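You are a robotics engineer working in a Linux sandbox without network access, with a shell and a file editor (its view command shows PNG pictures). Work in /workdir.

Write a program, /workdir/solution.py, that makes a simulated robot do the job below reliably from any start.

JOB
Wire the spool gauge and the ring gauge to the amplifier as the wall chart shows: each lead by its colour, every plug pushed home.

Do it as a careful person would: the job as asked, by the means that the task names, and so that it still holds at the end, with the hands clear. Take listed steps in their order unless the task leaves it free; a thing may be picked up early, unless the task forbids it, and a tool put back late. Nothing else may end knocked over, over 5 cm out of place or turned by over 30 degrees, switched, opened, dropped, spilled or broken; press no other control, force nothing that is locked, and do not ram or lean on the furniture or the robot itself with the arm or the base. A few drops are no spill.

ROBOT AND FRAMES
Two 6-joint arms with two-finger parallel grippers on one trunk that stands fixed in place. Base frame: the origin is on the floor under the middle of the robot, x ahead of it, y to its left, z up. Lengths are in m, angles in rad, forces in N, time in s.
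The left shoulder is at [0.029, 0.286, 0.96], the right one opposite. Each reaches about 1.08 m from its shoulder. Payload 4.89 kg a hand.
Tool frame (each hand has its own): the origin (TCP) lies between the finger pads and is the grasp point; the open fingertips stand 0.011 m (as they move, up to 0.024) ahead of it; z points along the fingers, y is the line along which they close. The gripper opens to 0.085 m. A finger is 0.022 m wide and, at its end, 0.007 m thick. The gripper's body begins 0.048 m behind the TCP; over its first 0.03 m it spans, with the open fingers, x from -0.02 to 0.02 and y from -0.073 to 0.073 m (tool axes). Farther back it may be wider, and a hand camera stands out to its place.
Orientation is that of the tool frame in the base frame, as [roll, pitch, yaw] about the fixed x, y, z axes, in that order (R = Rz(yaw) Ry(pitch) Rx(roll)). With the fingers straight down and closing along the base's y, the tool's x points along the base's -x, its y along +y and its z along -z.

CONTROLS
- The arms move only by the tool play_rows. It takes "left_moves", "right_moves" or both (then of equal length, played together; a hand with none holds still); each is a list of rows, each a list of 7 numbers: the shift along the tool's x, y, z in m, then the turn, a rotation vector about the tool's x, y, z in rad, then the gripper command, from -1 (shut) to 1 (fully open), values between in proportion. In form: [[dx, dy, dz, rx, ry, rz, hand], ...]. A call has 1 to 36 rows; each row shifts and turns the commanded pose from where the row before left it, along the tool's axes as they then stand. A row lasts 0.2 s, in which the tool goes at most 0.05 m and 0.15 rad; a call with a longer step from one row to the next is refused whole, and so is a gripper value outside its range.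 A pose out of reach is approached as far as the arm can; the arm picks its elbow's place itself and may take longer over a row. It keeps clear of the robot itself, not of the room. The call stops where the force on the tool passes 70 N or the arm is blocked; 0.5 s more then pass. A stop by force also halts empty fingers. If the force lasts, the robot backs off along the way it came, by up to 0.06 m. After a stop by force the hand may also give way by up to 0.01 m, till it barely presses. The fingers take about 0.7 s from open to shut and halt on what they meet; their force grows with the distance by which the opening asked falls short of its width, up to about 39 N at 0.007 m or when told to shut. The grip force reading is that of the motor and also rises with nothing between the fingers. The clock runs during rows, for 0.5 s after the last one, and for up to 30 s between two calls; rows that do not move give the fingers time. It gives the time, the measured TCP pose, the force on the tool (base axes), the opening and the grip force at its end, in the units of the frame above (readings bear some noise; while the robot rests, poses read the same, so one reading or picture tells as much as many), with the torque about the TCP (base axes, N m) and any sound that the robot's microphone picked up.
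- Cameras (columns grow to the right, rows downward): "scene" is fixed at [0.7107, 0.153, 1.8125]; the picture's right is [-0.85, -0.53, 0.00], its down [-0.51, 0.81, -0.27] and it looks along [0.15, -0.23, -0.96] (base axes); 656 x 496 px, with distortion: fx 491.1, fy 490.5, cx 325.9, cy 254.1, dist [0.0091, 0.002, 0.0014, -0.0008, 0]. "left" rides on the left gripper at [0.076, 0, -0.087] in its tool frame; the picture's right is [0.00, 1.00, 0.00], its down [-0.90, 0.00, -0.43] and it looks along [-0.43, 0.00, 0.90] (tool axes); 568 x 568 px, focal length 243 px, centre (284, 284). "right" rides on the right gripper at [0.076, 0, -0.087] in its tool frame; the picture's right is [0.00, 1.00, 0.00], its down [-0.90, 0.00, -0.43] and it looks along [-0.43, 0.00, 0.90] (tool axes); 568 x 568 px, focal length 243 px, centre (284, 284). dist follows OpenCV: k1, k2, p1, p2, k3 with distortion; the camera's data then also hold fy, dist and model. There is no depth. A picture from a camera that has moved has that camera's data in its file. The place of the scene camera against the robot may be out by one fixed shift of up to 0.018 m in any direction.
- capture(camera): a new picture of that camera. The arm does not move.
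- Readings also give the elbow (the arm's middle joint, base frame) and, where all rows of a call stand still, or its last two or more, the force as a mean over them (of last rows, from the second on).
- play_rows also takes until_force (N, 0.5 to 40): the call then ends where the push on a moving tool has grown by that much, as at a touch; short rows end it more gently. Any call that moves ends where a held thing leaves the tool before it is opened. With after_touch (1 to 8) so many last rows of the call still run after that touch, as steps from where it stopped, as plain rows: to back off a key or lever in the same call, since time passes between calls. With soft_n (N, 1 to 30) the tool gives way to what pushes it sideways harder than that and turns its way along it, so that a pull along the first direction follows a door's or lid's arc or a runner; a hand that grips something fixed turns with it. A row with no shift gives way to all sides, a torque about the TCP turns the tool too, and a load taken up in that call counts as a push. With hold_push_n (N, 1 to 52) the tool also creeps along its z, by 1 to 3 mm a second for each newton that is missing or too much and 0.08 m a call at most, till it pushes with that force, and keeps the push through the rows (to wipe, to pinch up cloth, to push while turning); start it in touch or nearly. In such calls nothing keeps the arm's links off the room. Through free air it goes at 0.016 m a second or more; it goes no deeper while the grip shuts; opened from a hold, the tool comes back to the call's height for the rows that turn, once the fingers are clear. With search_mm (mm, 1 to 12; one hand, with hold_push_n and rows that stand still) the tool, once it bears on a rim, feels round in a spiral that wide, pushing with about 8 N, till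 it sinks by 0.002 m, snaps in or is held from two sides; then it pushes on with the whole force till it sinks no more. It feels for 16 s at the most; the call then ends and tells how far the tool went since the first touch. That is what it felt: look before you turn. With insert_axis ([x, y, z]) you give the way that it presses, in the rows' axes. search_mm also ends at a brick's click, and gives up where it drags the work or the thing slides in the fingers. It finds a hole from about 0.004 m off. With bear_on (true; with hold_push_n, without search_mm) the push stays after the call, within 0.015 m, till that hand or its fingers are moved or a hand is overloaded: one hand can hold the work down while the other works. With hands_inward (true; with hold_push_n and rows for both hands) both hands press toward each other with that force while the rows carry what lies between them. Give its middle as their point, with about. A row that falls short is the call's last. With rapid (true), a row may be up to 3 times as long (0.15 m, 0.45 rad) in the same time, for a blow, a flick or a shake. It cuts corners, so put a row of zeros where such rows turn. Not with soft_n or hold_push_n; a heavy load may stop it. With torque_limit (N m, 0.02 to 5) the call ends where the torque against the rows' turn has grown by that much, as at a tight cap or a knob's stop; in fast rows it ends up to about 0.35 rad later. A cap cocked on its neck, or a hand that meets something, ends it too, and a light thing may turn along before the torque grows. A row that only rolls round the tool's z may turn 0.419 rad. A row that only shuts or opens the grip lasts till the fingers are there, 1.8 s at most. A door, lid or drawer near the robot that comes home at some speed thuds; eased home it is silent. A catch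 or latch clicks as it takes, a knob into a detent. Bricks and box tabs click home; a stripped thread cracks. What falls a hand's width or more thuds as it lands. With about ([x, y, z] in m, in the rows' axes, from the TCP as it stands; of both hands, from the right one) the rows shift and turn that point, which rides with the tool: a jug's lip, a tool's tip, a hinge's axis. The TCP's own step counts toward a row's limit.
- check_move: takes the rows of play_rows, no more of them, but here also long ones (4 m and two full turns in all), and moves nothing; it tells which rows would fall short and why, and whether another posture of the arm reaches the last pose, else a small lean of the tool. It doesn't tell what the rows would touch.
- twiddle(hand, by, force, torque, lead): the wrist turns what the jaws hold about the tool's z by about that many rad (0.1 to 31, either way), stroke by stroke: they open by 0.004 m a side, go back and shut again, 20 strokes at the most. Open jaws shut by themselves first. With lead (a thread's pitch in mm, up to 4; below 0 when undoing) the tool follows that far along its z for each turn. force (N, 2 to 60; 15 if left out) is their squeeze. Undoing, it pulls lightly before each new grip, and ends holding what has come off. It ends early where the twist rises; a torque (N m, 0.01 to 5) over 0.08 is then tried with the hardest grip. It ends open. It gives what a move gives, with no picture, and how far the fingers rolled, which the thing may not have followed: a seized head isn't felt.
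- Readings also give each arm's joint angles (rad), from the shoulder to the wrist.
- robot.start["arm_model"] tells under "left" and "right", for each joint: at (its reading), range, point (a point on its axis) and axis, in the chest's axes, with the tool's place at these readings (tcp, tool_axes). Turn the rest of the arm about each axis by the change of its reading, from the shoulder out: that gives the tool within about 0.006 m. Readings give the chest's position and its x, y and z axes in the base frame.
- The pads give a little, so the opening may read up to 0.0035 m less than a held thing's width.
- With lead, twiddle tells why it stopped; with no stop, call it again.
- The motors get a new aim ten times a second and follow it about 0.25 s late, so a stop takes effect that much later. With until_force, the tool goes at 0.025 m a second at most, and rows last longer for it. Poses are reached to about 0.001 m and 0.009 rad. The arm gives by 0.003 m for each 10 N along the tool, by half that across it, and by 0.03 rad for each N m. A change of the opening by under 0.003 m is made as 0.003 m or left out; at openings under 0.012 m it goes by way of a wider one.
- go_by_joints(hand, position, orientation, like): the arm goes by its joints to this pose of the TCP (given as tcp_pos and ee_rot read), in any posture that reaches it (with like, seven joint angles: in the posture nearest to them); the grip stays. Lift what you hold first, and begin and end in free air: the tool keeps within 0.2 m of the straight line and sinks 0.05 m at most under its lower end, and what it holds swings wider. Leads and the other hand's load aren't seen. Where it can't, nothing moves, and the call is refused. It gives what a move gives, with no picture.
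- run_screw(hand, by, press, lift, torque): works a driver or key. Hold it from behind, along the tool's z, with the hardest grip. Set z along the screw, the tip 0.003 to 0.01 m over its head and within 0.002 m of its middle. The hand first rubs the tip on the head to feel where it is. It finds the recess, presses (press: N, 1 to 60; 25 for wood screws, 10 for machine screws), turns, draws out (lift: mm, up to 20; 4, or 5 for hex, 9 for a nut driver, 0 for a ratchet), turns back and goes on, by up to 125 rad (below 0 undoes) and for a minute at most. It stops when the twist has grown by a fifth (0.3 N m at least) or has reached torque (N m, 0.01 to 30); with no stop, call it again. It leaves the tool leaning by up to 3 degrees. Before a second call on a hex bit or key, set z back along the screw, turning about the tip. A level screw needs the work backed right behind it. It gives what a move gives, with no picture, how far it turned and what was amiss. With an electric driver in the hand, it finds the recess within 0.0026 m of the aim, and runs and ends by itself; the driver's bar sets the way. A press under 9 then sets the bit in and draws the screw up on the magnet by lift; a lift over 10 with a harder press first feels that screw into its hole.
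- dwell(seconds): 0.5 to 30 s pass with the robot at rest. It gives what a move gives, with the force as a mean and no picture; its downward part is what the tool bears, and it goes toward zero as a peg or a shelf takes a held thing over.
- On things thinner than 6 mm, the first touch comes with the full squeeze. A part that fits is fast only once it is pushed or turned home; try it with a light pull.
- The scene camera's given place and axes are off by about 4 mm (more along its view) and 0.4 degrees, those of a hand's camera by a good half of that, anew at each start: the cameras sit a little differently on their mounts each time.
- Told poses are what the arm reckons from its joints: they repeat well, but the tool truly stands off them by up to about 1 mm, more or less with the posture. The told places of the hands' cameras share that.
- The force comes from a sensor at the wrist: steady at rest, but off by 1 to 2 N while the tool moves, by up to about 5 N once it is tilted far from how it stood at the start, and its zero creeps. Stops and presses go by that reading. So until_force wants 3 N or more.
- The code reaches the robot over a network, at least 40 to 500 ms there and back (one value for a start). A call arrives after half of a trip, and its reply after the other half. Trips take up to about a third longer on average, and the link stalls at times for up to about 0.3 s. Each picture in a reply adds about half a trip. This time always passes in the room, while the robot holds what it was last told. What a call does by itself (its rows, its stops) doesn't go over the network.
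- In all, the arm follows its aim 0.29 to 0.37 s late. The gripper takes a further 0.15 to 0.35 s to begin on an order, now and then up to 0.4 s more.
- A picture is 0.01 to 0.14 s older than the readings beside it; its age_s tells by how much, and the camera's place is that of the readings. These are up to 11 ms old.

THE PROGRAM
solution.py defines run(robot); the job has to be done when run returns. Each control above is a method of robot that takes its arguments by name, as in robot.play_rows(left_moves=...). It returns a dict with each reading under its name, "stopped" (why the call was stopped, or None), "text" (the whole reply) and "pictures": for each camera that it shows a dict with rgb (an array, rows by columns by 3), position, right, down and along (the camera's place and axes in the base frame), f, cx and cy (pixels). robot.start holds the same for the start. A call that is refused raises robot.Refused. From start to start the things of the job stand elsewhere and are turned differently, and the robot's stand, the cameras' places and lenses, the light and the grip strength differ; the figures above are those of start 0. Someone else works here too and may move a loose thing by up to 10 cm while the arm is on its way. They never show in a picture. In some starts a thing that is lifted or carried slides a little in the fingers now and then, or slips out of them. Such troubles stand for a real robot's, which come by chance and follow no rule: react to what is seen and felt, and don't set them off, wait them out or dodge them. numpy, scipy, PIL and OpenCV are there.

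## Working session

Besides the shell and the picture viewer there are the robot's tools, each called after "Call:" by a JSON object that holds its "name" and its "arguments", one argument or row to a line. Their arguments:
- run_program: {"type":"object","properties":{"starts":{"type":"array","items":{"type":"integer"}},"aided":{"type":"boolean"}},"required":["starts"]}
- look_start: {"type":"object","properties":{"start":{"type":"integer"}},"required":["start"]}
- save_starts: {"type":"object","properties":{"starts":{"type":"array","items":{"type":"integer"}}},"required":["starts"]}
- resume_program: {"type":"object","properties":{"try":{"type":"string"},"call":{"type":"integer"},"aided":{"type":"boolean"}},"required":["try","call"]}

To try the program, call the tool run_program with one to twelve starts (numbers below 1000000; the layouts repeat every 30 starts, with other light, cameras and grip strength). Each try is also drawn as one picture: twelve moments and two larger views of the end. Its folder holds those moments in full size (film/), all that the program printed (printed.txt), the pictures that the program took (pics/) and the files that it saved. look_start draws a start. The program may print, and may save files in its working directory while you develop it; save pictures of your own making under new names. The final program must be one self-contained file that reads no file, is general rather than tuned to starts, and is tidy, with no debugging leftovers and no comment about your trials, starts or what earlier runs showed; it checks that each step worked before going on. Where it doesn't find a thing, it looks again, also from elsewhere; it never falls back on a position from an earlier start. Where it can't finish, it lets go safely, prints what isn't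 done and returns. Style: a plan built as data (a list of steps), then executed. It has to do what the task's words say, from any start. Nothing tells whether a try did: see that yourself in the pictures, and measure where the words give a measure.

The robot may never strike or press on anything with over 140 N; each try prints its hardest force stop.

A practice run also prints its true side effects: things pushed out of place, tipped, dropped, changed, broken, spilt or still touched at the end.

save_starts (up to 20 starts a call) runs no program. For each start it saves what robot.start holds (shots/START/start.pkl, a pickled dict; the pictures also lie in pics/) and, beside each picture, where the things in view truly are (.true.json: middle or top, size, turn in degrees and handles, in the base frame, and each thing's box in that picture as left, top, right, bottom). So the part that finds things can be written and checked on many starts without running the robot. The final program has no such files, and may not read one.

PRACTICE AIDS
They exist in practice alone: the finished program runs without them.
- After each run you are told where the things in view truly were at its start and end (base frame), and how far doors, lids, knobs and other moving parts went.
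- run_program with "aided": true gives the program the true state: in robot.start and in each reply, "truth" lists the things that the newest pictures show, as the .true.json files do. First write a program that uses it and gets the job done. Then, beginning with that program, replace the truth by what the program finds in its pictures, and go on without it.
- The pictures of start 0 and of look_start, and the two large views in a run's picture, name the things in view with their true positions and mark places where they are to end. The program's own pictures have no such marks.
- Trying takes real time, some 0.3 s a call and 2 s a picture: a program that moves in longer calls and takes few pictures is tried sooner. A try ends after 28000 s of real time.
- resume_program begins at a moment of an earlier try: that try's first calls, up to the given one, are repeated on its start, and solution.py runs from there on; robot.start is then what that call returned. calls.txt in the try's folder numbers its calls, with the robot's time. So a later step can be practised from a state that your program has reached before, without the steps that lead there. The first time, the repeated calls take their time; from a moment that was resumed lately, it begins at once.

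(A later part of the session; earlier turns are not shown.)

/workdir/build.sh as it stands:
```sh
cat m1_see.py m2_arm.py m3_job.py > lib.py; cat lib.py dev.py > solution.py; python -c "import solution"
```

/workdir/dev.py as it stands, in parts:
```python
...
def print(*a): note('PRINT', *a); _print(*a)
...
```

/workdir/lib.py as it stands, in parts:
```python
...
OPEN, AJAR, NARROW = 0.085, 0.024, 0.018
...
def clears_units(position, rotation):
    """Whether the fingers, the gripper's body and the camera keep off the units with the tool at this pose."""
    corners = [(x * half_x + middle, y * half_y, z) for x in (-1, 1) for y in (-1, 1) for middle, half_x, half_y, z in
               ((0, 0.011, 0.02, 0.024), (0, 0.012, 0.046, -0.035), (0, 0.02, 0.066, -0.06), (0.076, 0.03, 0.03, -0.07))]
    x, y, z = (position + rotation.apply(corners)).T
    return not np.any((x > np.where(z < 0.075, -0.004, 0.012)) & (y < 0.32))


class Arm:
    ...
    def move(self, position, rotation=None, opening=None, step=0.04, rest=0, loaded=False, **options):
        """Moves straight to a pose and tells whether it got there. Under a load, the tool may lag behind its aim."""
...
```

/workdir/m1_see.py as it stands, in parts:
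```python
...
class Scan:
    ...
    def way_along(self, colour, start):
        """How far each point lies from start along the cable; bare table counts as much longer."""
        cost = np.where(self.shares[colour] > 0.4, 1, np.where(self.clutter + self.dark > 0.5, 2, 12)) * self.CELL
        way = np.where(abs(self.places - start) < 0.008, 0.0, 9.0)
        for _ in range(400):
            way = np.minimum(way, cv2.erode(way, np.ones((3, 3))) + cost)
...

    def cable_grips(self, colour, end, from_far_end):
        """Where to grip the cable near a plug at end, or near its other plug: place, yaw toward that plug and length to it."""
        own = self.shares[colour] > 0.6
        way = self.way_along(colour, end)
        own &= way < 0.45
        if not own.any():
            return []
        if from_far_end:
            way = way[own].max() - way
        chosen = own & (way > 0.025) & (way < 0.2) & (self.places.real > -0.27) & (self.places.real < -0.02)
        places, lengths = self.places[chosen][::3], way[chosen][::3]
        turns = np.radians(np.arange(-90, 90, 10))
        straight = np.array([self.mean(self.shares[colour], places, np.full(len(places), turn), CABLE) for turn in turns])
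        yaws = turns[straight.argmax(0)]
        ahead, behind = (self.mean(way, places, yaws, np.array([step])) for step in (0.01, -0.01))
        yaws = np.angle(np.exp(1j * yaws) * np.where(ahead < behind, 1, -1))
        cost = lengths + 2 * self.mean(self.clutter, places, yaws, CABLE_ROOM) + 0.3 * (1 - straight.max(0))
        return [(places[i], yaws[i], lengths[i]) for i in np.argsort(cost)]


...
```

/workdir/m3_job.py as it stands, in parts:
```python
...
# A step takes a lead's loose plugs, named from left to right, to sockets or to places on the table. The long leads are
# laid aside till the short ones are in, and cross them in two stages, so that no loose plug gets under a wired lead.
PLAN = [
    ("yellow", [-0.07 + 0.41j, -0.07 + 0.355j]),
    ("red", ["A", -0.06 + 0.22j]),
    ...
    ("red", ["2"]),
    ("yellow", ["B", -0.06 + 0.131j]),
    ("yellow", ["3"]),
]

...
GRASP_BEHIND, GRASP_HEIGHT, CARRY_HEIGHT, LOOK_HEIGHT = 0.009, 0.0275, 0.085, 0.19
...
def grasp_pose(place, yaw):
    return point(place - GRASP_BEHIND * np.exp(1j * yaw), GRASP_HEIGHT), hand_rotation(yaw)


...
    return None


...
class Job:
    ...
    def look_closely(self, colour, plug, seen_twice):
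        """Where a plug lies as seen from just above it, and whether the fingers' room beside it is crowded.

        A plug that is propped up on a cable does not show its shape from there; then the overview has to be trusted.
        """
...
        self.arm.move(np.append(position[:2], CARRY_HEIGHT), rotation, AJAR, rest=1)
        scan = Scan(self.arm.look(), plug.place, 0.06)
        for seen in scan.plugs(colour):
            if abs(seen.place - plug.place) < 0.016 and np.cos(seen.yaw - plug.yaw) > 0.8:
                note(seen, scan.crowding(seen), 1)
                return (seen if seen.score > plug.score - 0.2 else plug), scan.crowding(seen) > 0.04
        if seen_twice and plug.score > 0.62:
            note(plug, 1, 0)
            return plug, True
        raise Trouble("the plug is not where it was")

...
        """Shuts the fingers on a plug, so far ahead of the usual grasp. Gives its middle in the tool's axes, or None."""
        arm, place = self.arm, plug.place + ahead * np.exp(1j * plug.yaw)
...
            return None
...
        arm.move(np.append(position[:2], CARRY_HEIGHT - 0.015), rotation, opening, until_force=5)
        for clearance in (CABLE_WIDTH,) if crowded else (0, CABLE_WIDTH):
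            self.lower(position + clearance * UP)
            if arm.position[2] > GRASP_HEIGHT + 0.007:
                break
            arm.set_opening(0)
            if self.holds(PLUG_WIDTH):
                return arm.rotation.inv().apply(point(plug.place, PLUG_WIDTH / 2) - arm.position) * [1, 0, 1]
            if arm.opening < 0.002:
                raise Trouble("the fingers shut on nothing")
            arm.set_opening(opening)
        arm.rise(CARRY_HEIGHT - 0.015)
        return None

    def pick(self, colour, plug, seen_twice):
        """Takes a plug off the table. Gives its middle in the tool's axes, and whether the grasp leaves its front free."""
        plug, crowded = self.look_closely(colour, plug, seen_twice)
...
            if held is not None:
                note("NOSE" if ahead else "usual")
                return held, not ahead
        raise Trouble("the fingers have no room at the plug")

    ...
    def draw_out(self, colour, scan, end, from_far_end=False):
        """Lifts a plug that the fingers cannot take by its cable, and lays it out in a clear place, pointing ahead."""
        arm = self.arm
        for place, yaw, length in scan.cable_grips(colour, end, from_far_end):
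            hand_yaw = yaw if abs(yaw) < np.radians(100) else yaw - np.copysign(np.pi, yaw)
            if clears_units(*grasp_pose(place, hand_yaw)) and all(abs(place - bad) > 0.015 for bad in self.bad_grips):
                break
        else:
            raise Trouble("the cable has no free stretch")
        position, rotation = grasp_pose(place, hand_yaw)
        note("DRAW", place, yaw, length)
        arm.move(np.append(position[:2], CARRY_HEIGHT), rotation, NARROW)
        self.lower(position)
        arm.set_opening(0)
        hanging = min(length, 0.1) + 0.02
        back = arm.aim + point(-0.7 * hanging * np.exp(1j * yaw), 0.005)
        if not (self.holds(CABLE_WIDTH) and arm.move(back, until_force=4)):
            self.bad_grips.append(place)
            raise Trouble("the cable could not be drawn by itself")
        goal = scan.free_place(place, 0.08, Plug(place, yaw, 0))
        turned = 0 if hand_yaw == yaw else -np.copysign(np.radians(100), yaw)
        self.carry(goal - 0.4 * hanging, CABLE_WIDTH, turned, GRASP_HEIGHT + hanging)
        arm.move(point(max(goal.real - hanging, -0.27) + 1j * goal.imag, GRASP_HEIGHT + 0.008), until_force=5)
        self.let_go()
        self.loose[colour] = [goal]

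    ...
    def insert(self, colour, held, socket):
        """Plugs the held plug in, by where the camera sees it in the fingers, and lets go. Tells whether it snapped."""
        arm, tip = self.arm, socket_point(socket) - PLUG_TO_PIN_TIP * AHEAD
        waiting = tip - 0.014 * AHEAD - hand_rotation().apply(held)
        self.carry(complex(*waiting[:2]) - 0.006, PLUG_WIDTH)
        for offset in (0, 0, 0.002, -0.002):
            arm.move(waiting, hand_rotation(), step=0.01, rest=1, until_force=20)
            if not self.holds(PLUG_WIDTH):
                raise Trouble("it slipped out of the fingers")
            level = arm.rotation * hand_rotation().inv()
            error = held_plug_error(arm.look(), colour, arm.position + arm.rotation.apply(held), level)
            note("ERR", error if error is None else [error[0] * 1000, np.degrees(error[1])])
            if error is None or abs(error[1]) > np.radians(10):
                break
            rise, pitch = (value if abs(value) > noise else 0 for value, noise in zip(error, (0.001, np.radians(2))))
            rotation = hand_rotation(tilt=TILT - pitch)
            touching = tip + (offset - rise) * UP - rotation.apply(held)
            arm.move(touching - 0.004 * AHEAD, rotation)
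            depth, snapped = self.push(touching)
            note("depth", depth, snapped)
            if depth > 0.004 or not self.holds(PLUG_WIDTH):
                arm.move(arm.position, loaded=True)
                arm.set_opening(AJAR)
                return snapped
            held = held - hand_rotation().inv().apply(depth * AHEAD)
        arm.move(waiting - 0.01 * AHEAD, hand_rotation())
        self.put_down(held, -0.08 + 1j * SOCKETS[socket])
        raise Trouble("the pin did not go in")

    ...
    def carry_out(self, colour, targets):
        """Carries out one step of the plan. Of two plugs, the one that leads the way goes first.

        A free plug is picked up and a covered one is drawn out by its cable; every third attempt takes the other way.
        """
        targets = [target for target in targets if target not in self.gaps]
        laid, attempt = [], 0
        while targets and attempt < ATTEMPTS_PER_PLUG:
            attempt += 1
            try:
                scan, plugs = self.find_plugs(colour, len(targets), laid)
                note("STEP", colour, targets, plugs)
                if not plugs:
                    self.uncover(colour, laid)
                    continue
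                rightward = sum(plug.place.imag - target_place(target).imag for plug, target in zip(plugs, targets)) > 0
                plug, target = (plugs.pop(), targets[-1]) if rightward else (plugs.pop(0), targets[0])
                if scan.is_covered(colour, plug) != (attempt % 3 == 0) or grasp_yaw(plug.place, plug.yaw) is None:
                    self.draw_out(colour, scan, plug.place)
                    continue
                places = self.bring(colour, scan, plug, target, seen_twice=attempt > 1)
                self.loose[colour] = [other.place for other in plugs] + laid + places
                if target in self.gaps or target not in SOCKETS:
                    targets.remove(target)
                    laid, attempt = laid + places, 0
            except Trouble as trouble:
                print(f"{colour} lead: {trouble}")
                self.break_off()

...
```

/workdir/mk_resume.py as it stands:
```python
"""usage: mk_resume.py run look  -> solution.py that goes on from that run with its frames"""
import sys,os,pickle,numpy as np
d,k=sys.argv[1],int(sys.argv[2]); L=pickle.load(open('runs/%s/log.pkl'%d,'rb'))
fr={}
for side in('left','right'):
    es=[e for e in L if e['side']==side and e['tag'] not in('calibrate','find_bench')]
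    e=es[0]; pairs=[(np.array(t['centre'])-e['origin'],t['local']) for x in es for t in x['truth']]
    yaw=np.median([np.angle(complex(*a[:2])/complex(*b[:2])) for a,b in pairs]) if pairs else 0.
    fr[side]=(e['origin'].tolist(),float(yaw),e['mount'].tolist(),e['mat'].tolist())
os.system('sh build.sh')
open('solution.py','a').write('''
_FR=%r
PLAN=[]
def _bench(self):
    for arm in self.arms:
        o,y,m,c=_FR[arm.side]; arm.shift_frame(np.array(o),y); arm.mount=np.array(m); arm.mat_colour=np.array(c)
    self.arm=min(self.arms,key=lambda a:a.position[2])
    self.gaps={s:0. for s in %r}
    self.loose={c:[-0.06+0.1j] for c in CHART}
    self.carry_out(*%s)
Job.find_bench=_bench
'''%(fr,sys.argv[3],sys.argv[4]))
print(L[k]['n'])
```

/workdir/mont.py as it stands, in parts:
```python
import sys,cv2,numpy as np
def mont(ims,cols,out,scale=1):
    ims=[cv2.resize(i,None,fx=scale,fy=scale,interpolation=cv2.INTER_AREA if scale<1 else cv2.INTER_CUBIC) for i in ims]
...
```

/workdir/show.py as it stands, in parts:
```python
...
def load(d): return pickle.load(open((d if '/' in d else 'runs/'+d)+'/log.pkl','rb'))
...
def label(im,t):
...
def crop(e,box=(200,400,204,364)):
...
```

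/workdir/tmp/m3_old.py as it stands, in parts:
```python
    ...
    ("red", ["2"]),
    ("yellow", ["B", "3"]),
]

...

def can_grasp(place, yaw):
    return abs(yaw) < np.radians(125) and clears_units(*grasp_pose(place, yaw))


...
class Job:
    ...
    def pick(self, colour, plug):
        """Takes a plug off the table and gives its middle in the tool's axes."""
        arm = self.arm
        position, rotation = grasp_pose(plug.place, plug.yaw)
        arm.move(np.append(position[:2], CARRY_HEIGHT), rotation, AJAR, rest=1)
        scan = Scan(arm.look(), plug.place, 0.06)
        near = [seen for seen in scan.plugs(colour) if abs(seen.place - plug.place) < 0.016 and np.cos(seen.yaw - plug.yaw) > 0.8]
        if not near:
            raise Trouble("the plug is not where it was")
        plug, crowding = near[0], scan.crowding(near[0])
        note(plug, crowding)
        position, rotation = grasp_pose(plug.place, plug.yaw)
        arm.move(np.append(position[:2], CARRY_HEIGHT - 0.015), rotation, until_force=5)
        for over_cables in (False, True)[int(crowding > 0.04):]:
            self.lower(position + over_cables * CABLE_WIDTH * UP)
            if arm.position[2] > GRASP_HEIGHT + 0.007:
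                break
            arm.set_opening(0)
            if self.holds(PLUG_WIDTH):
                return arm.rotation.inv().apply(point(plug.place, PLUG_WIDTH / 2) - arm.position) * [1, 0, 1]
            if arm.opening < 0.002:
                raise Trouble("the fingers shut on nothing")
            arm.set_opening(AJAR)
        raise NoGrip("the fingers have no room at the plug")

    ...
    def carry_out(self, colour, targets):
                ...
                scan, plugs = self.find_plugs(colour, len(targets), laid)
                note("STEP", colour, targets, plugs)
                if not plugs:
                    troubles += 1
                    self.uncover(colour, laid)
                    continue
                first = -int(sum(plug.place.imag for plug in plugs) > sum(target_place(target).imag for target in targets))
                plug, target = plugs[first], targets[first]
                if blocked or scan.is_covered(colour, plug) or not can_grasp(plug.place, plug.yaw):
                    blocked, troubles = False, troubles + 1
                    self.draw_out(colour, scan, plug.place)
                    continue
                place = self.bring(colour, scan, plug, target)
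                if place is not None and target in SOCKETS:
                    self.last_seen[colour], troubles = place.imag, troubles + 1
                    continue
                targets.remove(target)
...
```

View /workdir/tmp/a.png

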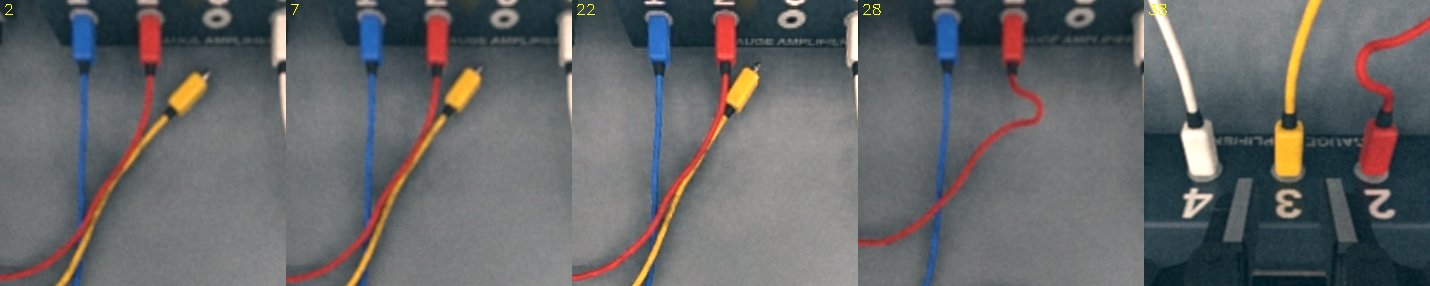

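```bash
cd /workdir && cat > edit.py <<'E'
def edit(name,pairs):
    s=open(name).read()
    for a,b in pairs:
        assert s.count(a)==1,(s.count(a),a)
        s=s.replace(a,b)
    open(name,'w').write(s)
E
python - <<'E'
from edit import edit
edit('m1_see.py',[('''            way = np.minimum(way, cv2.erode(way, np.ones((3, 3))) + cost)
        return way
''','''            way = np.minimum(way, cv2.erode(way, np.ones((3, 3))) + cost)
        return cv2.erode(way, np.ones((7, 7)))
'''),('for step in (0.006, -0.006))','for step in (0.01, -0.01))'),('(way > 0.03) & (way < 0.2)','(way > 0.025) & (way < 0.2)')])
edit('m3_job.py',[('''def can_grasp(place, yaw):
    return abs(yaw) < np.radians(125) and clears_units(*grasp_pose(place, yaw))
''','''def grasp_yaw(place, yaw):
    """The hand's yaw for a grasp at a place, turned a little toward ahead if the units are in the way; None if none fits."""
    for give in np.radians([0, 9, 18]):
        eased = yaw - np.clip(yaw, -give, give)
        if abs(eased) < np.radians(125) and clears_units(*grasp_pose(place, eased)):
            return eased
    return None
'''),
('''        position, rotation = grasp_pose(plug.place, plug.yaw)
        self.arm.move(np.append(position[:2], CARRY_HEIGHT), rotation, AJAR, rest=1)
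''','''        position, rotation = grasp_pose(plug.place, grasp_yaw(plug.place, plug.yaw))
        self.arm.move(np.append(position[:2], CARRY_HEIGHT), rotation, AJAR, rest=1)
'''),
('''    def grasp(self, plug, ahead, opening, crowded):''','''    def grasp(self, plug, ahead, crowded):'''),
('''        if not can_grasp(place, plug.yaw):
            return None
        position, rotation = grasp_pose(place, plug.yaw)
''','''        yaw = grasp_yaw(place, plug.yaw)
        if yaw is None:
            return None
        position, rotation = grasp_pose(place, yaw)
        opening = NARROW if ahead and yaw == plug.yaw else AJAR
'''),
('''        for ahead, opening in ((0, AJAR), (0.015, NARROW)):
            held = self.grasp(plug, ahead, opening, crowded and not ahead)
''','''        for ahead in (0, 0.015):
            held = self.grasp(plug, ahead, crowded and not ahead)
'''),
('if can_grasp(place, hand_yaw) and all(','if clears_units(*grasp_pose(place, hand_yaw)) and all('),
('or not can_grasp(plug.place, plug.yaw):','or grasp_yaw(plug.place, plug.yaw) is None:'),
])
E
python mk_resume.py 016_start21 83 ABC1245DE "('yellow',['3'])"; sed -i 's/    self.carry_out(\*%s)/    self.carry_out(*%s); print(sorted(self.gaps)); self.gaps={}; globals().update(ROUNDS=0)/' mk_resume.py; python mk_resume.py 016_start21 83 ABC1245DE "('yellow',['3'])"
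```

```text
421
421
```

Call:
{"name": "resume_program", "arguments": {
  "try": "016_start21",
  "call": 420
}}

```text
start 21: the program ran to its end; ended at 754 s after 39 calls; force stops 0; side effects: none; picture: runs/018_start21/film.png
truly, at the start (base frame, m): yellow lead middle [0.618, 0.259, 0.743]; yellow plug middle [0.73, 0.256, 0.746], turned 76.0 degrees; yellow plug middle [0.718, 0.209, 0.746], turned 76.0 degrees; red lead middle [0.589, 0.09, 0.743]; red plug middle [0.696, 0.123, 0.746], turned 93.0 degrees; red plug middle [0.7, 0.073, 0.747], turned 95.0 degrees; blue lead middle [0.689, 0.063, 0.743]; blue plug middle [0.789, 0.112, 0.746], turned 104.0 degrees; blue plug middle [0.801, 0.065, 0.746], turned 104.0 degrees; white lead middle [0.622, -0.111, 0.743]; white plug middle [0.713, -0.046, 0.746], turned 113.0 degrees; white plug middle [0.732, -0.091, 0.746], turned 113.0 degrees; green lead middle [0.652, -0.288, 0.743]; green plug middle [0.742, -0.221, 0.746], turned 114.0 degrees; green plug middle [0.761, -0.265, 0.746], turned 114.0 degrees; vee block middle [0.68, -0.38, 0.758], turned -90.0 degrees
truly, at the end (base frame, m): yellow lead middle [0.74, 0.117, 0.759]; yellow plug middle [0.837, 0.225, 0.772], turned 90.0 degrees; yellow plug middle [0.837, 0.005, 0.772], turned 90.0 degrees; red lead middle [0.739, 0.159, 0.758]; red plug middle [0.837, 0.267, 0.772], turned 91.0 degrees; red plug middle [0.836, 0.048, 0.772], turned 87.0 degrees; blue lead middle [0.729, 0.139, 0.754]; blue plug middle [0.837, 0.183, 0.772], turned 90.0 degrees; blue plug middle [0.837, 0.089, 0.772], turned 90.0 degrees; white lead middle [0.735, -0.128, 0.759]; white plug middle [0.837, -0.037, 0.772], turned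 90.0 degrees; white plug middle [0.837, -0.222, 0.772], turned 90.0 degrees; green lead middle [0.729, -0.126, 0.755]; green plug middle [0.837, -0.079, 0.772], turned 90.0 degrees; green plug middle [0.837, -0.178, 0.772], turned 90.0 degrees; vee block middle [0.68, -0.38, 0.758], turned -90.0 degrees
['1', '2', '3', '4', '5', 'A', 'B', 'C', 'D', 'E']
Not done: no plug is home in socket A, B, C, 1, 2, 3, 4, 5, D, E.
```

```bash
cd /workdir && grep -E "^# (STEP|DRAW|NOSE|usual|ERR|depth|PRINT)" runs/018_start21/trace.txt | tr '\n' '|'; python mk_resume.py 016_start65 73 AC1245DE "('yellow',['B',-0.06+0.131j]); self.carry_out(*('yellow',['3'])"
```

```text
# STEP yellow [3] [P(-35,19,-44d,0.87)]|# NOSE|# STEP yellow [3] [P(-86,5,-43d,0.91)]|# usual|# ERR [-0.2082 0.4813]|# depth 0.0101 True|# PRINT [1 2 3 4 5 A B C D E]|# PRINT Not done: no plug is home in socket A, B, C, 1, 2, 3, 4, 5, D, E.|398
```

Call:
{"name": "resume_program", "arguments": {
  "try": "016_start65",
  "call": 397
}}

```text
start 65: the program crashed; ended at 748 s after 0 calls; force stops 0; side effects: none; picture: runs/019_start65/film.png
truly, at the start (base frame, m): yellow lead middle [0.644, 0.171, 0.744]; yellow plug middle [0.749, 0.208, 0.746], turned 98.0 degrees; yellow plug middle [0.755, 0.16, 0.746], turned 98.0 degrees; red lead middle [0.655, 0.097, 0.744]; red plug middle [0.763, 0.091, 0.746], turned 73.0 degrees; red plug middle [0.756, 0.044, 0.746], turned 73.0 degrees; blue lead middle [0.645, -0.054, 0.744]; blue plug middle [0.75, -0.017, 0.746], turned 99.0 degrees; blue plug middle [0.757, -0.063, 0.746], turned 94.0 degrees; white lead middle [0.643, -0.116, 0.744]; white plug middle [0.755, -0.12, 0.746], turned 75.0 degrees; white plug middle [0.743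, -0.167, 0.746], turned 76.0 degrees; green lead middle [0.687, -0.307, 0.743]; green plug middle [0.789, -0.261, 0.746], turned 102.0 degrees; green plug middle [0.799, -0.308, 0.746], turned 102.0 degrees; brass end stop middle [0.72, -0.375, 0.758], turned -90.0 degrees
truly, at the end (base frame, m): yellow lead middle [0.7, 0.194, 0.747]; yellow plug middle [0.748, 0.31, 0.746], turned 148.0 degrees; yellow plug middle [0.804, 0.223, 0.751], turned 128.0 degrees; red lead middle [0.741, 0.108, 0.755]; red plug middle [0.837, 0.217, 0.772], turned 91.0 degrees; red plug middle [0.837, -0.003, 0.772], turned 89.0 degrees; blue lead middle [0.755, 0.033, 0.76]; blue plug middle [0.837, 0.133, 0.772], turned 91.0 degrees; blue plug middle [0.837, 0.039, 0.772], turned 91.0 degrees; white lead middle [0.76, -0.139, 0.762]; white plug middle [0.836, -0.087, 0.772], turned 89.0 degrees; white plug middle [0.836, -0.272, 0.773], turned 90.0 degrees; green lead middle [0.73, -0.177, 0.754]; green plug middle [0.837, -0.129, 0.772], turned 90.0 degrees; green plug middle [0.837, -0.228, 0.772], turned 90.0 degrees; vee block middle [0.68, -0.43, 0.758], turned -90.0 degrees
Traceback (most recent call last):
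  File "solution.py", line 875
    self.carry_out(*('yellow',['B',-0.06+0.131j]); self.carry_out(*('yellow',['3'])); print(sorted(self.gaps)); self.gaps={}; globals().update(ROUNDS=0)
                                                 ^
SyntaxError: invalid syntax
```

```bash
cd /workdir && python mk_resume.py 016_start65 73 AC1245DE "('yellow',['B',-0.06+0.131j])); self.carry_out(*('yellow',['3'])" && python -c "import solution"
```

```text
398
```

Call:
{"name": "resume_program", "arguments": {
  "try": "016_start65",
  "call": 397
}}

```text
start 65: the program ran to its end; ended at 1165 s after 219 calls; force stops 0; side effects: none; picture: runs/020_start65/film.png
truly, at the start (base frame, m): yellow lead middle [0.644, 0.171, 0.744]; yellow plug middle [0.749, 0.208, 0.746], turned 98.0 degrees; yellow plug middle [0.755, 0.16, 0.746], turned 98.0 degrees; red lead middle [0.655, 0.097, 0.744]; red plug middle [0.763, 0.091, 0.746], turned 73.0 degrees; red plug middle [0.756, 0.044, 0.746], turned 73.0 degrees; blue lead middle [0.645, -0.054, 0.744]; blue plug middle [0.75, -0.017, 0.746], turned 99.0 degrees; blue plug middle [0.757, -0.063, 0.746], turned 94.0 degrees; white lead middle [0.643, -0.116, 0.744]; white plug middle [0.755, -0.12, 0.746], turned 75.0 degrees; white plug middle [0.743, -0.167, 0.746], turned 76.0 degrees; green lead middle [0.687, -0.307, 0.743]; green plug middle [0.789, -0.261, 0.746], turned 102.0 degrees; green plug middle [0.799, -0.308, 0.746], turned 102.0 degrees; brass end stop middle [0.72, -0.375, 0.758], turned -90.0 degrees
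truly, at the end (base frame, m): yellow lead middle [0.747, 0.064, 0.762]; yellow plug middle [0.837, 0.175, 0.772], turned 57.0 degrees; yellow plug middle [0.836, -0.045, 0.773], turned -172.0 degrees; red lead middle [0.74, 0.108, 0.757]; red plug middle [0.836, 0.216, 0.772], turned 92.0 degrees; red plug middle [0.837, -0.003, 0.772], turned 89.0 degrees; blue lead middle [0.756, 0.033, 0.759]; blue plug middle [0.837, 0.132, 0.772], turned 92.0 degrees; blue plug middle [0.837, 0.039, 0.772], turned 91.0 degrees; white lead middle [0.757, -0.14, 0.759]; white plug middle [0.836, -0.087, 0.772], turned 89.0 degrees; white plug middle [0.836, -0.271, 0.772], turned 88.0 degrees; green lead middle [0.73, -0.176, 0.754]; green plug middle [0.837, -0.129, 0.772], turned 90.0 degrees; green plug middle [0.837, -0.228, 0.772], turned 90.0 degrees; vee block middle [0.68, -0.43, 0.758], turned -90.0 degrees
yellow lead: the fingers have no room at the plug
yellow lead: the fingers have no room at the plug
yellow lead: the pin did not go in
yellow lead: the pin did not go in
yellow lead: the cable could not be drawn by itself
yellow lead: the pin did not go in
yellow lead: the pin did not go in
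['1', '2', '3', '4', '5', 'A', 'B', 'C', 'D', 'E']
Not done: no plug is home in socket A, B, C, 1, 2, 3, 4, 5, D, E.
```

```bash
cd /workdir && grep -E "^# (STEP|DRAW|NOSE|usual|ERR|depth|PRINT|GAP)" runs/020_start65/trace.txt | sed 's/# //; s/yellow //' | tr '\n' '|'; python - <<'E'
from show import *
A=load('020_start65')
idx=[k for k,e in enumerate(A) if e['tag'] in('insert','gap_at')]
ov=[k for k,e in enumerate(A) if e['tag']=='overview']
print(idx,ov)
mont([label(crop(A[k],(170,400,204,364)),k) for k in idx[:8]],8,'tmp/a.png',1.15)
E
```

```text
STEP [B (-60,131)] [P(-101,354,58d,0.88) P(-42,267,43d,0.65)]|PRINT lead: the fingers have no room at the plug|STEP [B (-60,131)] [P(-102,354,58d,0.90) P(-42,267,44d,0.69)]|PRINT lead: the fingers have no room at the plug|STEP [B (-60,131)] [P(-101,354,57d,0.89) P(-43,267,45d,0.69)]|DRAW (-204,199) -1.2217 0.1760|STEP [B (-60,131)] [P(-191,350,78d,0.92) P(-51,248,21d,0.71)]|DRAW (-182,165) 0.3491 0.1370|STEP [B (-60,131)] [P(-191,306,54d,0.89) P(-107,198,-18d,0.90)]|usual|STEP [B] [P(-186,297,78d,0.94)]|usual|ERR [0.1419 -0.1107]|depth 0.0093 True|GAP B 0.0010|STEP [3] [P(-51,107,-54d,0.82)]|usual|ERR [-2.1175 -13.8383]|PRINT lead: the pin did not go in|STEP [3] [P(-61,19,-57d,0.71)]|usual|ERR [-3.3713 -16.5089]|PRINT lead: the pin did not go in|STEP [3] [P(-81,2,-71d,0.81)]|DRAW (-104,53) -1.0472 0.0450|PRINT lead: the cable could not be drawn by itself|STEP [3] [P(-81,6,-73d,0.83)]|usual|ERR None|PRINT lead: the pin did not go in|STEP [3] [P(-65,20,-61d,0.85)]|usual|ERR [-2.8872 -15.3378]|PRINT lead: the pin did not go in|STEP [3] [P(-86,2,-69d,0.83)]|DRAW (-102,38) -1.0472 0.0290|STEP [3] [P(-182,28,-52d,0.85)]|usual|ERR [0.4347 -7.5661]|depth 0.0130 True|GAP 3 0.0006|PRINT [1 2 3 4 5 A B C D E]|PRINT Not done: no plug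 is home in socket A, B, C, 1, 2, 3, 4, 5, D, E.|[12, 13, 16, 19, 23, 26, 30, 31] [0, 1, 3, 5, 6, 7, 8, 10, 14, 17, 20, 21, 24, 27, 28]
```

View /workdir/tmp/a.png

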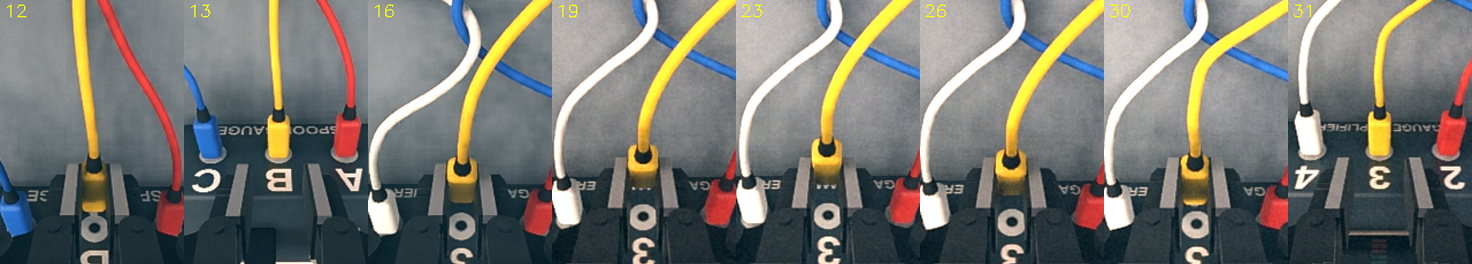

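```bash
cd /workdir && python - <<'E'
from edit import edit
edit('m3_job.py',[('''    ("yellow", ["B", -0.06 + 0.131j]),
    ("yellow", ["3"]),
''','''    ("yellow", ["B", "3"]),
'''),('("yellow", [-0.07 + 0.41j, -0.07 + 0.355j])','("yellow", [-0.15 + 0.41j, -0.13 + 0.355j])'),
('''# laid aside till the short ones are in, and cross them in two stages, so that no loose plug gets under a wired lead.''',
'''# laid aside till the short ones are in, so that no loose plug gets under a wired lead.'''),
('if error is None or abs(error[1]) > np.radians(10):','if error is None or not -20 < np.degrees(error[1]) < 10:'),
])
E
python mk_resume.py 016_start65 73 AC1245DE "('yellow',['B',-0.06+0.131j])); self.carry_out(*('yellow',['3'])" && python -c "import solution"
```

```text
398
```

Call:
{"name": "resume_program", "arguments": {
  "try": "016_start65",
  "call": 397,
  "aided": true
}}

```text
start 65: the program ran to its end; ended at 968 s after 112 calls; force stops 0; side effects: none; picture: runs/021_start65/film.png
truly, at the start (base frame, m): yellow lead middle [0.644, 0.171, 0.744]; yellow plug middle [0.749, 0.208, 0.746], turned 98.0 degrees; yellow plug middle [0.755, 0.16, 0.746], turned 98.0 degrees; red lead middle [0.655, 0.097, 0.744]; red plug middle [0.763, 0.091, 0.746], turned 73.0 degrees; red plug middle [0.756, 0.044, 0.746], turned 73.0 degrees; blue lead middle [0.645, -0.054, 0.744]; blue plug middle [0.75, -0.017, 0.746], turned 99.0 degrees; blue plug middle [0.757, -0.063, 0.746], turned 94.0 degrees; white lead middle [0.643, -0.116, 0.744]; white plug middle [0.755, -0.12, 0.746], turned 75.0 degrees; white plug middle [0.743, -0.167, 0.746], turned 76.0 degrees; green lead middle [0.687, -0.307, 0.743]; green plug middle [0.789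, -0.261, 0.746], turned 102.0 degrees; green plug middle [0.799, -0.308, 0.746], turned 102.0 degrees; brass end stop middle [0.72, -0.375, 0.758], turned -90.0 degrees
truly, at the end (base frame, m): yellow lead middle [0.761, 0.065, 0.772]; yellow plug middle [0.837, 0.175, 0.772], turned -89.0 degrees; yellow plug middle [0.836, -0.045, 0.773], turned -90.0 degrees; red lead middle [0.74, 0.107, 0.757]; red plug middle [0.836, 0.216, 0.772], turned 93.0 degrees; red plug middle [0.837, -0.003, 0.772], turned 89.0 degrees; blue lead middle [0.755, 0.033, 0.759]; blue plug middle [0.837, 0.133, 0.772], turned 91.0 degrees; blue plug middle [0.837, 0.039, 0.772], turned 91.0 degrees; white lead middle [0.76, -0.139, 0.762]; white plug middle [0.836, -0.087, 0.772], turned 89.0 degrees; white plug middle [0.836, -0.272, 0.773], turned 90.0 degrees; green lead middle [0.73, -0.177, 0.754]; green plug middle [0.837, -0.129, 0.772], turned 90.0 degrees; green plug middle [0.837, -0.228, 0.772], turned 90.0 degrees; vee block middle [0.68, -0.43, 0.758], turned -90.0 degrees
yellow lead: the fingers have no room at the plug
yellow lead: the fingers have no room at the plug
['1', '2', '3', '4', '5', 'A', 'B', 'C', 'D', 'E']
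Not done: no plug is home in socket A, B, C, 1, 2, 3, 4, 5, D, E.
```

```bash
cd /workdir && grep -E "^# (STEP|DRAW|NOSE|usual|ERR|depth|GAP)" runs/021_start65/trace.txt | sed 's/# //; s/yellow //' | tail -11 | tr '\n' '|'; echo; python - <<'E'
from show import *
A=load('021_start65')
for k,e in enumerate(A):
    if e['tag']=='insert':
        t=min((t for t in e['truth'] if t['name'][0]=='y'),key=lambda t:np.linalg.norm(t['local']-e['tcp']))
        print(k,((t['local']-e['tcp'])*1000).round(1),t['tilt'],t['yaw'])
E
grep -E " (grasp|push|insert) " runs/021_start65/trace.txt | tail -8 | sed -E 's/stopped in row.*got/STOP/' | cut -c1-90
```

```text
usual|STEP [B] [P(-223,225,113d,0.94)]|usual|ERR [0.2845 -0.2225]|depth 0.0095 True|GAP B 0.0008|STEP [3] [P(-48,107,-59d,0.89)]|usual|ERR [-1.4563 -1.1709]|depth 0.0115 True|GAP 3 0.0004|
12 [  8.6  -0.6 -20.9] 90 -90.0
16 [  6.4  -0.8 -20.8] 87 -90.0
96 l t934 grasp [-51.9 111.5  70.1] F[ 1.  -1.   0.1] o24.1 until_=5  
99 l t940 grasp [-52.1 111.1  27.2] F[ 1.1 -0.7  0. ] o12.3   
102 l t950 insert [-44.9  -0.3  53.7] F[ 0.3  0.1 -0.2] o12.3 until_=20  
104 l t952 insert [-35.2   0.3  55.4] F[ 0.2  0.  -0.2] o12.3   
105 l t956 push [-20.    0.2  53.6] F[-1.5  1.  -0.3] o12.3 until_=28 STOP heard: snap
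106 l t958 push [-20.    0.2  53.6] F[-0.5  0.3 -1. ] o12.3 until_=28 STOP 
107 l t959 insert [-20.1   0.3  53.5] F[-4.6  2.1  0.6] o12.3   
108 l t961 insert [-20.1   0.3  53.5] F[0.2 0.  0.1] o24.4   
```

```bash
cd /workdir && head -2 runs/020_start65/calls.txt | cut -c1-80; tail -1 runs/020_start65/calls.txt; grep -E "look (14|17) " runs/020_start65/trace.txt; python mk_resume.py 016_start65 73 ABC1245DE "('yellow',['3'])"
```

```text
1 1.4 s play_rows
2 3.8 s play_rows
616 1165.0 s play_rows
95 look 14 overview
116 look 17 overview
398
```

Call:
{"name": "resume_program", "arguments": {
  "try": "020_start65",
  "call": 512,
  "aided": true
}}

```text
start 65: the program ran to its end; ended at 1029 s after 32 calls; force stops 0; side effects: none; picture: runs/022_start65/film.png
truly, at the start (base frame, m): yellow lead middle [0.644, 0.171, 0.744]; yellow plug middle [0.749, 0.208, 0.746], turned 98.0 degrees; yellow plug middle [0.755, 0.16, 0.746], turned 98.0 degrees; red lead middle [0.655, 0.097, 0.744]; red plug middle [0.763, 0.091, 0.746], turned 73.0 degrees; red plug middle [0.756, 0.044, 0.746], turned 73.0 degrees; blue lead middle [0.645, -0.054, 0.744]; blue plug middle [0.75, -0.017, 0.746], turned 99.0 degrees; blue plug middle [0.757, -0.063, 0.746], turned 94.0 degrees; white lead middle [0.643, -0.116, 0.744]; white plug middle [0.755, -0.12, 0.746], turned 75.0 degrees; white plug middle [0.743, -0.167, 0.746], turned 76.0 degrees; green lead middle [0.687, -0.307, 0.743]; green plug middle [0.789, -0.261, 0.746], turned 102.0 degrees; green plug middle [0.799, -0.308, 0.746], turned 102.0 degrees; brass end stop middle [0.72, -0.375, 0.758], turned -90.0 degrees
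truly, at the end (base frame, m): yellow lead middle [0.746, 0.065, 0.762]; yellow plug middle [0.837, 0.175, 0.772], turned 56.0 degrees; yellow plug middle [0.837, -0.045, 0.772], turned -106.0 degrees; red lead middle [0.74, 0.108, 0.757]; red plug middle [0.836, 0.216, 0.772], turned 92.0 degrees; red plug middle [0.837, -0.003, 0.772], turned 89.0 degrees; blue lead middle [0.755, 0.033, 0.759]; blue plug middle [0.837, 0.133, 0.772], turned 91.0 degrees; blue plug middle [0.837, 0.039, 0.772], turned 91.0 degrees; white lead middle [0.758, -0.139, 0.76]; white plug middle [0.836, -0.087, 0.772], turned 89.0 degrees; white plug middle [0.836, -0.272, 0.773], turned 89.0 degrees; green lead middle [0.73, -0.177, 0.754]; green plug middle [0.837, -0.129, 0.772], turned 90.0 degrees; green plug middle [0.837, -0.228, 0.772], turned 90.0 degrees; vee block middle [0.68, -0.43, 0.758], turned -90.0 degrees
['1', '2', '3', '4', '5', 'A', 'B', 'C', 'D', 'E']
Not done: no plug is home in socket A, B, C, 1, 2, 3, 4, 5, D, E.
```

```bash
cd /workdir && grep -E "^# (STEP|DRAW|NOSE|usual|ERR|depth|GAP|P\()" runs/022_start65/trace.txt | sed 's/# //; s/yellow //' | tail -11 | tr '\n' '|'; echo; python - <<'E'
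from show import *
A=load('022_start65')
for k,e in enumerate(A):
    if e['tag'] in('insert','look_closely'):
        t=min((t for t in e['truth'] if t['name'][0]=='y'),key=lambda t:np.linalg.norm(t['local']-e['tcp']))
        print(k,e['tag'],(t['local']*1000).round(1),((t['local']-e['tcp'])*1000).round(1),t['tilt'],t['yaw'])
E
grep -E " (grasp|push|insert|press_home) " runs/022_start65/trace.txt | sed -E 's/stopped in row.*got/STOP/' | cut -c1-90
```

```text
STEP [3] [P(-62,20,-59d,0.71)]|P(-60,17,-53d,0.66) 0.0577 1|usual|ERR [-2.9481 -15.6910]|depth 0.0175 False|GAP 3 0.0038|GAP 3 0.0010|
1 look_closely [-65.5  23.6  10.6] [  1.4  -3.9 -74.7] 69 125.0
2 insert [-46.5  -1.5  36.6] [ -0.1  -1.3 -20.7] 69 -179.0
6 r t980 grasp [-64.8  23.7  70.9] F[-1.1 -0.2  0.1] o24.1 until_=5  
9 r t986 grasp [-65.6  24.   31.5] F[-1.3 -0.3  0.1] o12.3   
12 r t993 insert [-46.4  -0.2  57.3] F[-0.7 -0.1  0. ] o12.3 until_=20  
14 r t995 insert [-43.5  -0.4  57.6] F[-1.8 -1.  -1.7] o12.3   
15 r t1000 push [-21.2   0.5  54.2] F[-3.3 -1.3 -3.9] o12.3 until_=28 STOP 
16 r t1002 push [-21.3   0.5  54.2] F[-3.7 -1.  -4.2] o12.3 until_=28 STOP 
17 r t1004 insert [-21.4   0.5  54.1] F[-6.9 -2.5 -1.9] o12.3   
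18 r t1006 insert [-21.4   0.4  54. ] F[-2.1 -0.7 -0.6] o24.1   
21 r t1009 press_home [-45.5   0.7  87.9] F[0.4 0.2 0.2] o24.1   
24 r t1015 press_home [-46.1   0.   47.7] F[-0.5  1.1  0.5] o8.5   
25 r t1019 press_home [-38.3   0.1  46.1] F[-5.  -1.   0.9] o8.5 until_=40 STOP heard: sna
26 r t1020 press_home [-38.5  -0.1  46.1] F[-0.5  0.8 -0.1] o8.5   
```

```bash
cd /workdir && sh build.sh && grep -n -A11 "^PLAN" lib.py
```

```text
409:PLAN = [
410-    ("yellow", [-0.15 + 0.41j, -0.13 + 0.355j]),
411-    ("red", ["A", -0.06 + 0.22j]),
412-    ("blue", ["C", "1"]),
413-    ("white", [-0.06 + 0.025j, -0.06 - 0.03j]),
414-    ("green", ["5", "D"]),
415-    ("white", ["4", -0.06 - 0.133j]),
416-    ("white", ["E"]),
417-    ("red", ["2"]),
418-    ("yellow", ["B", "3"]),
419-]
420-
```

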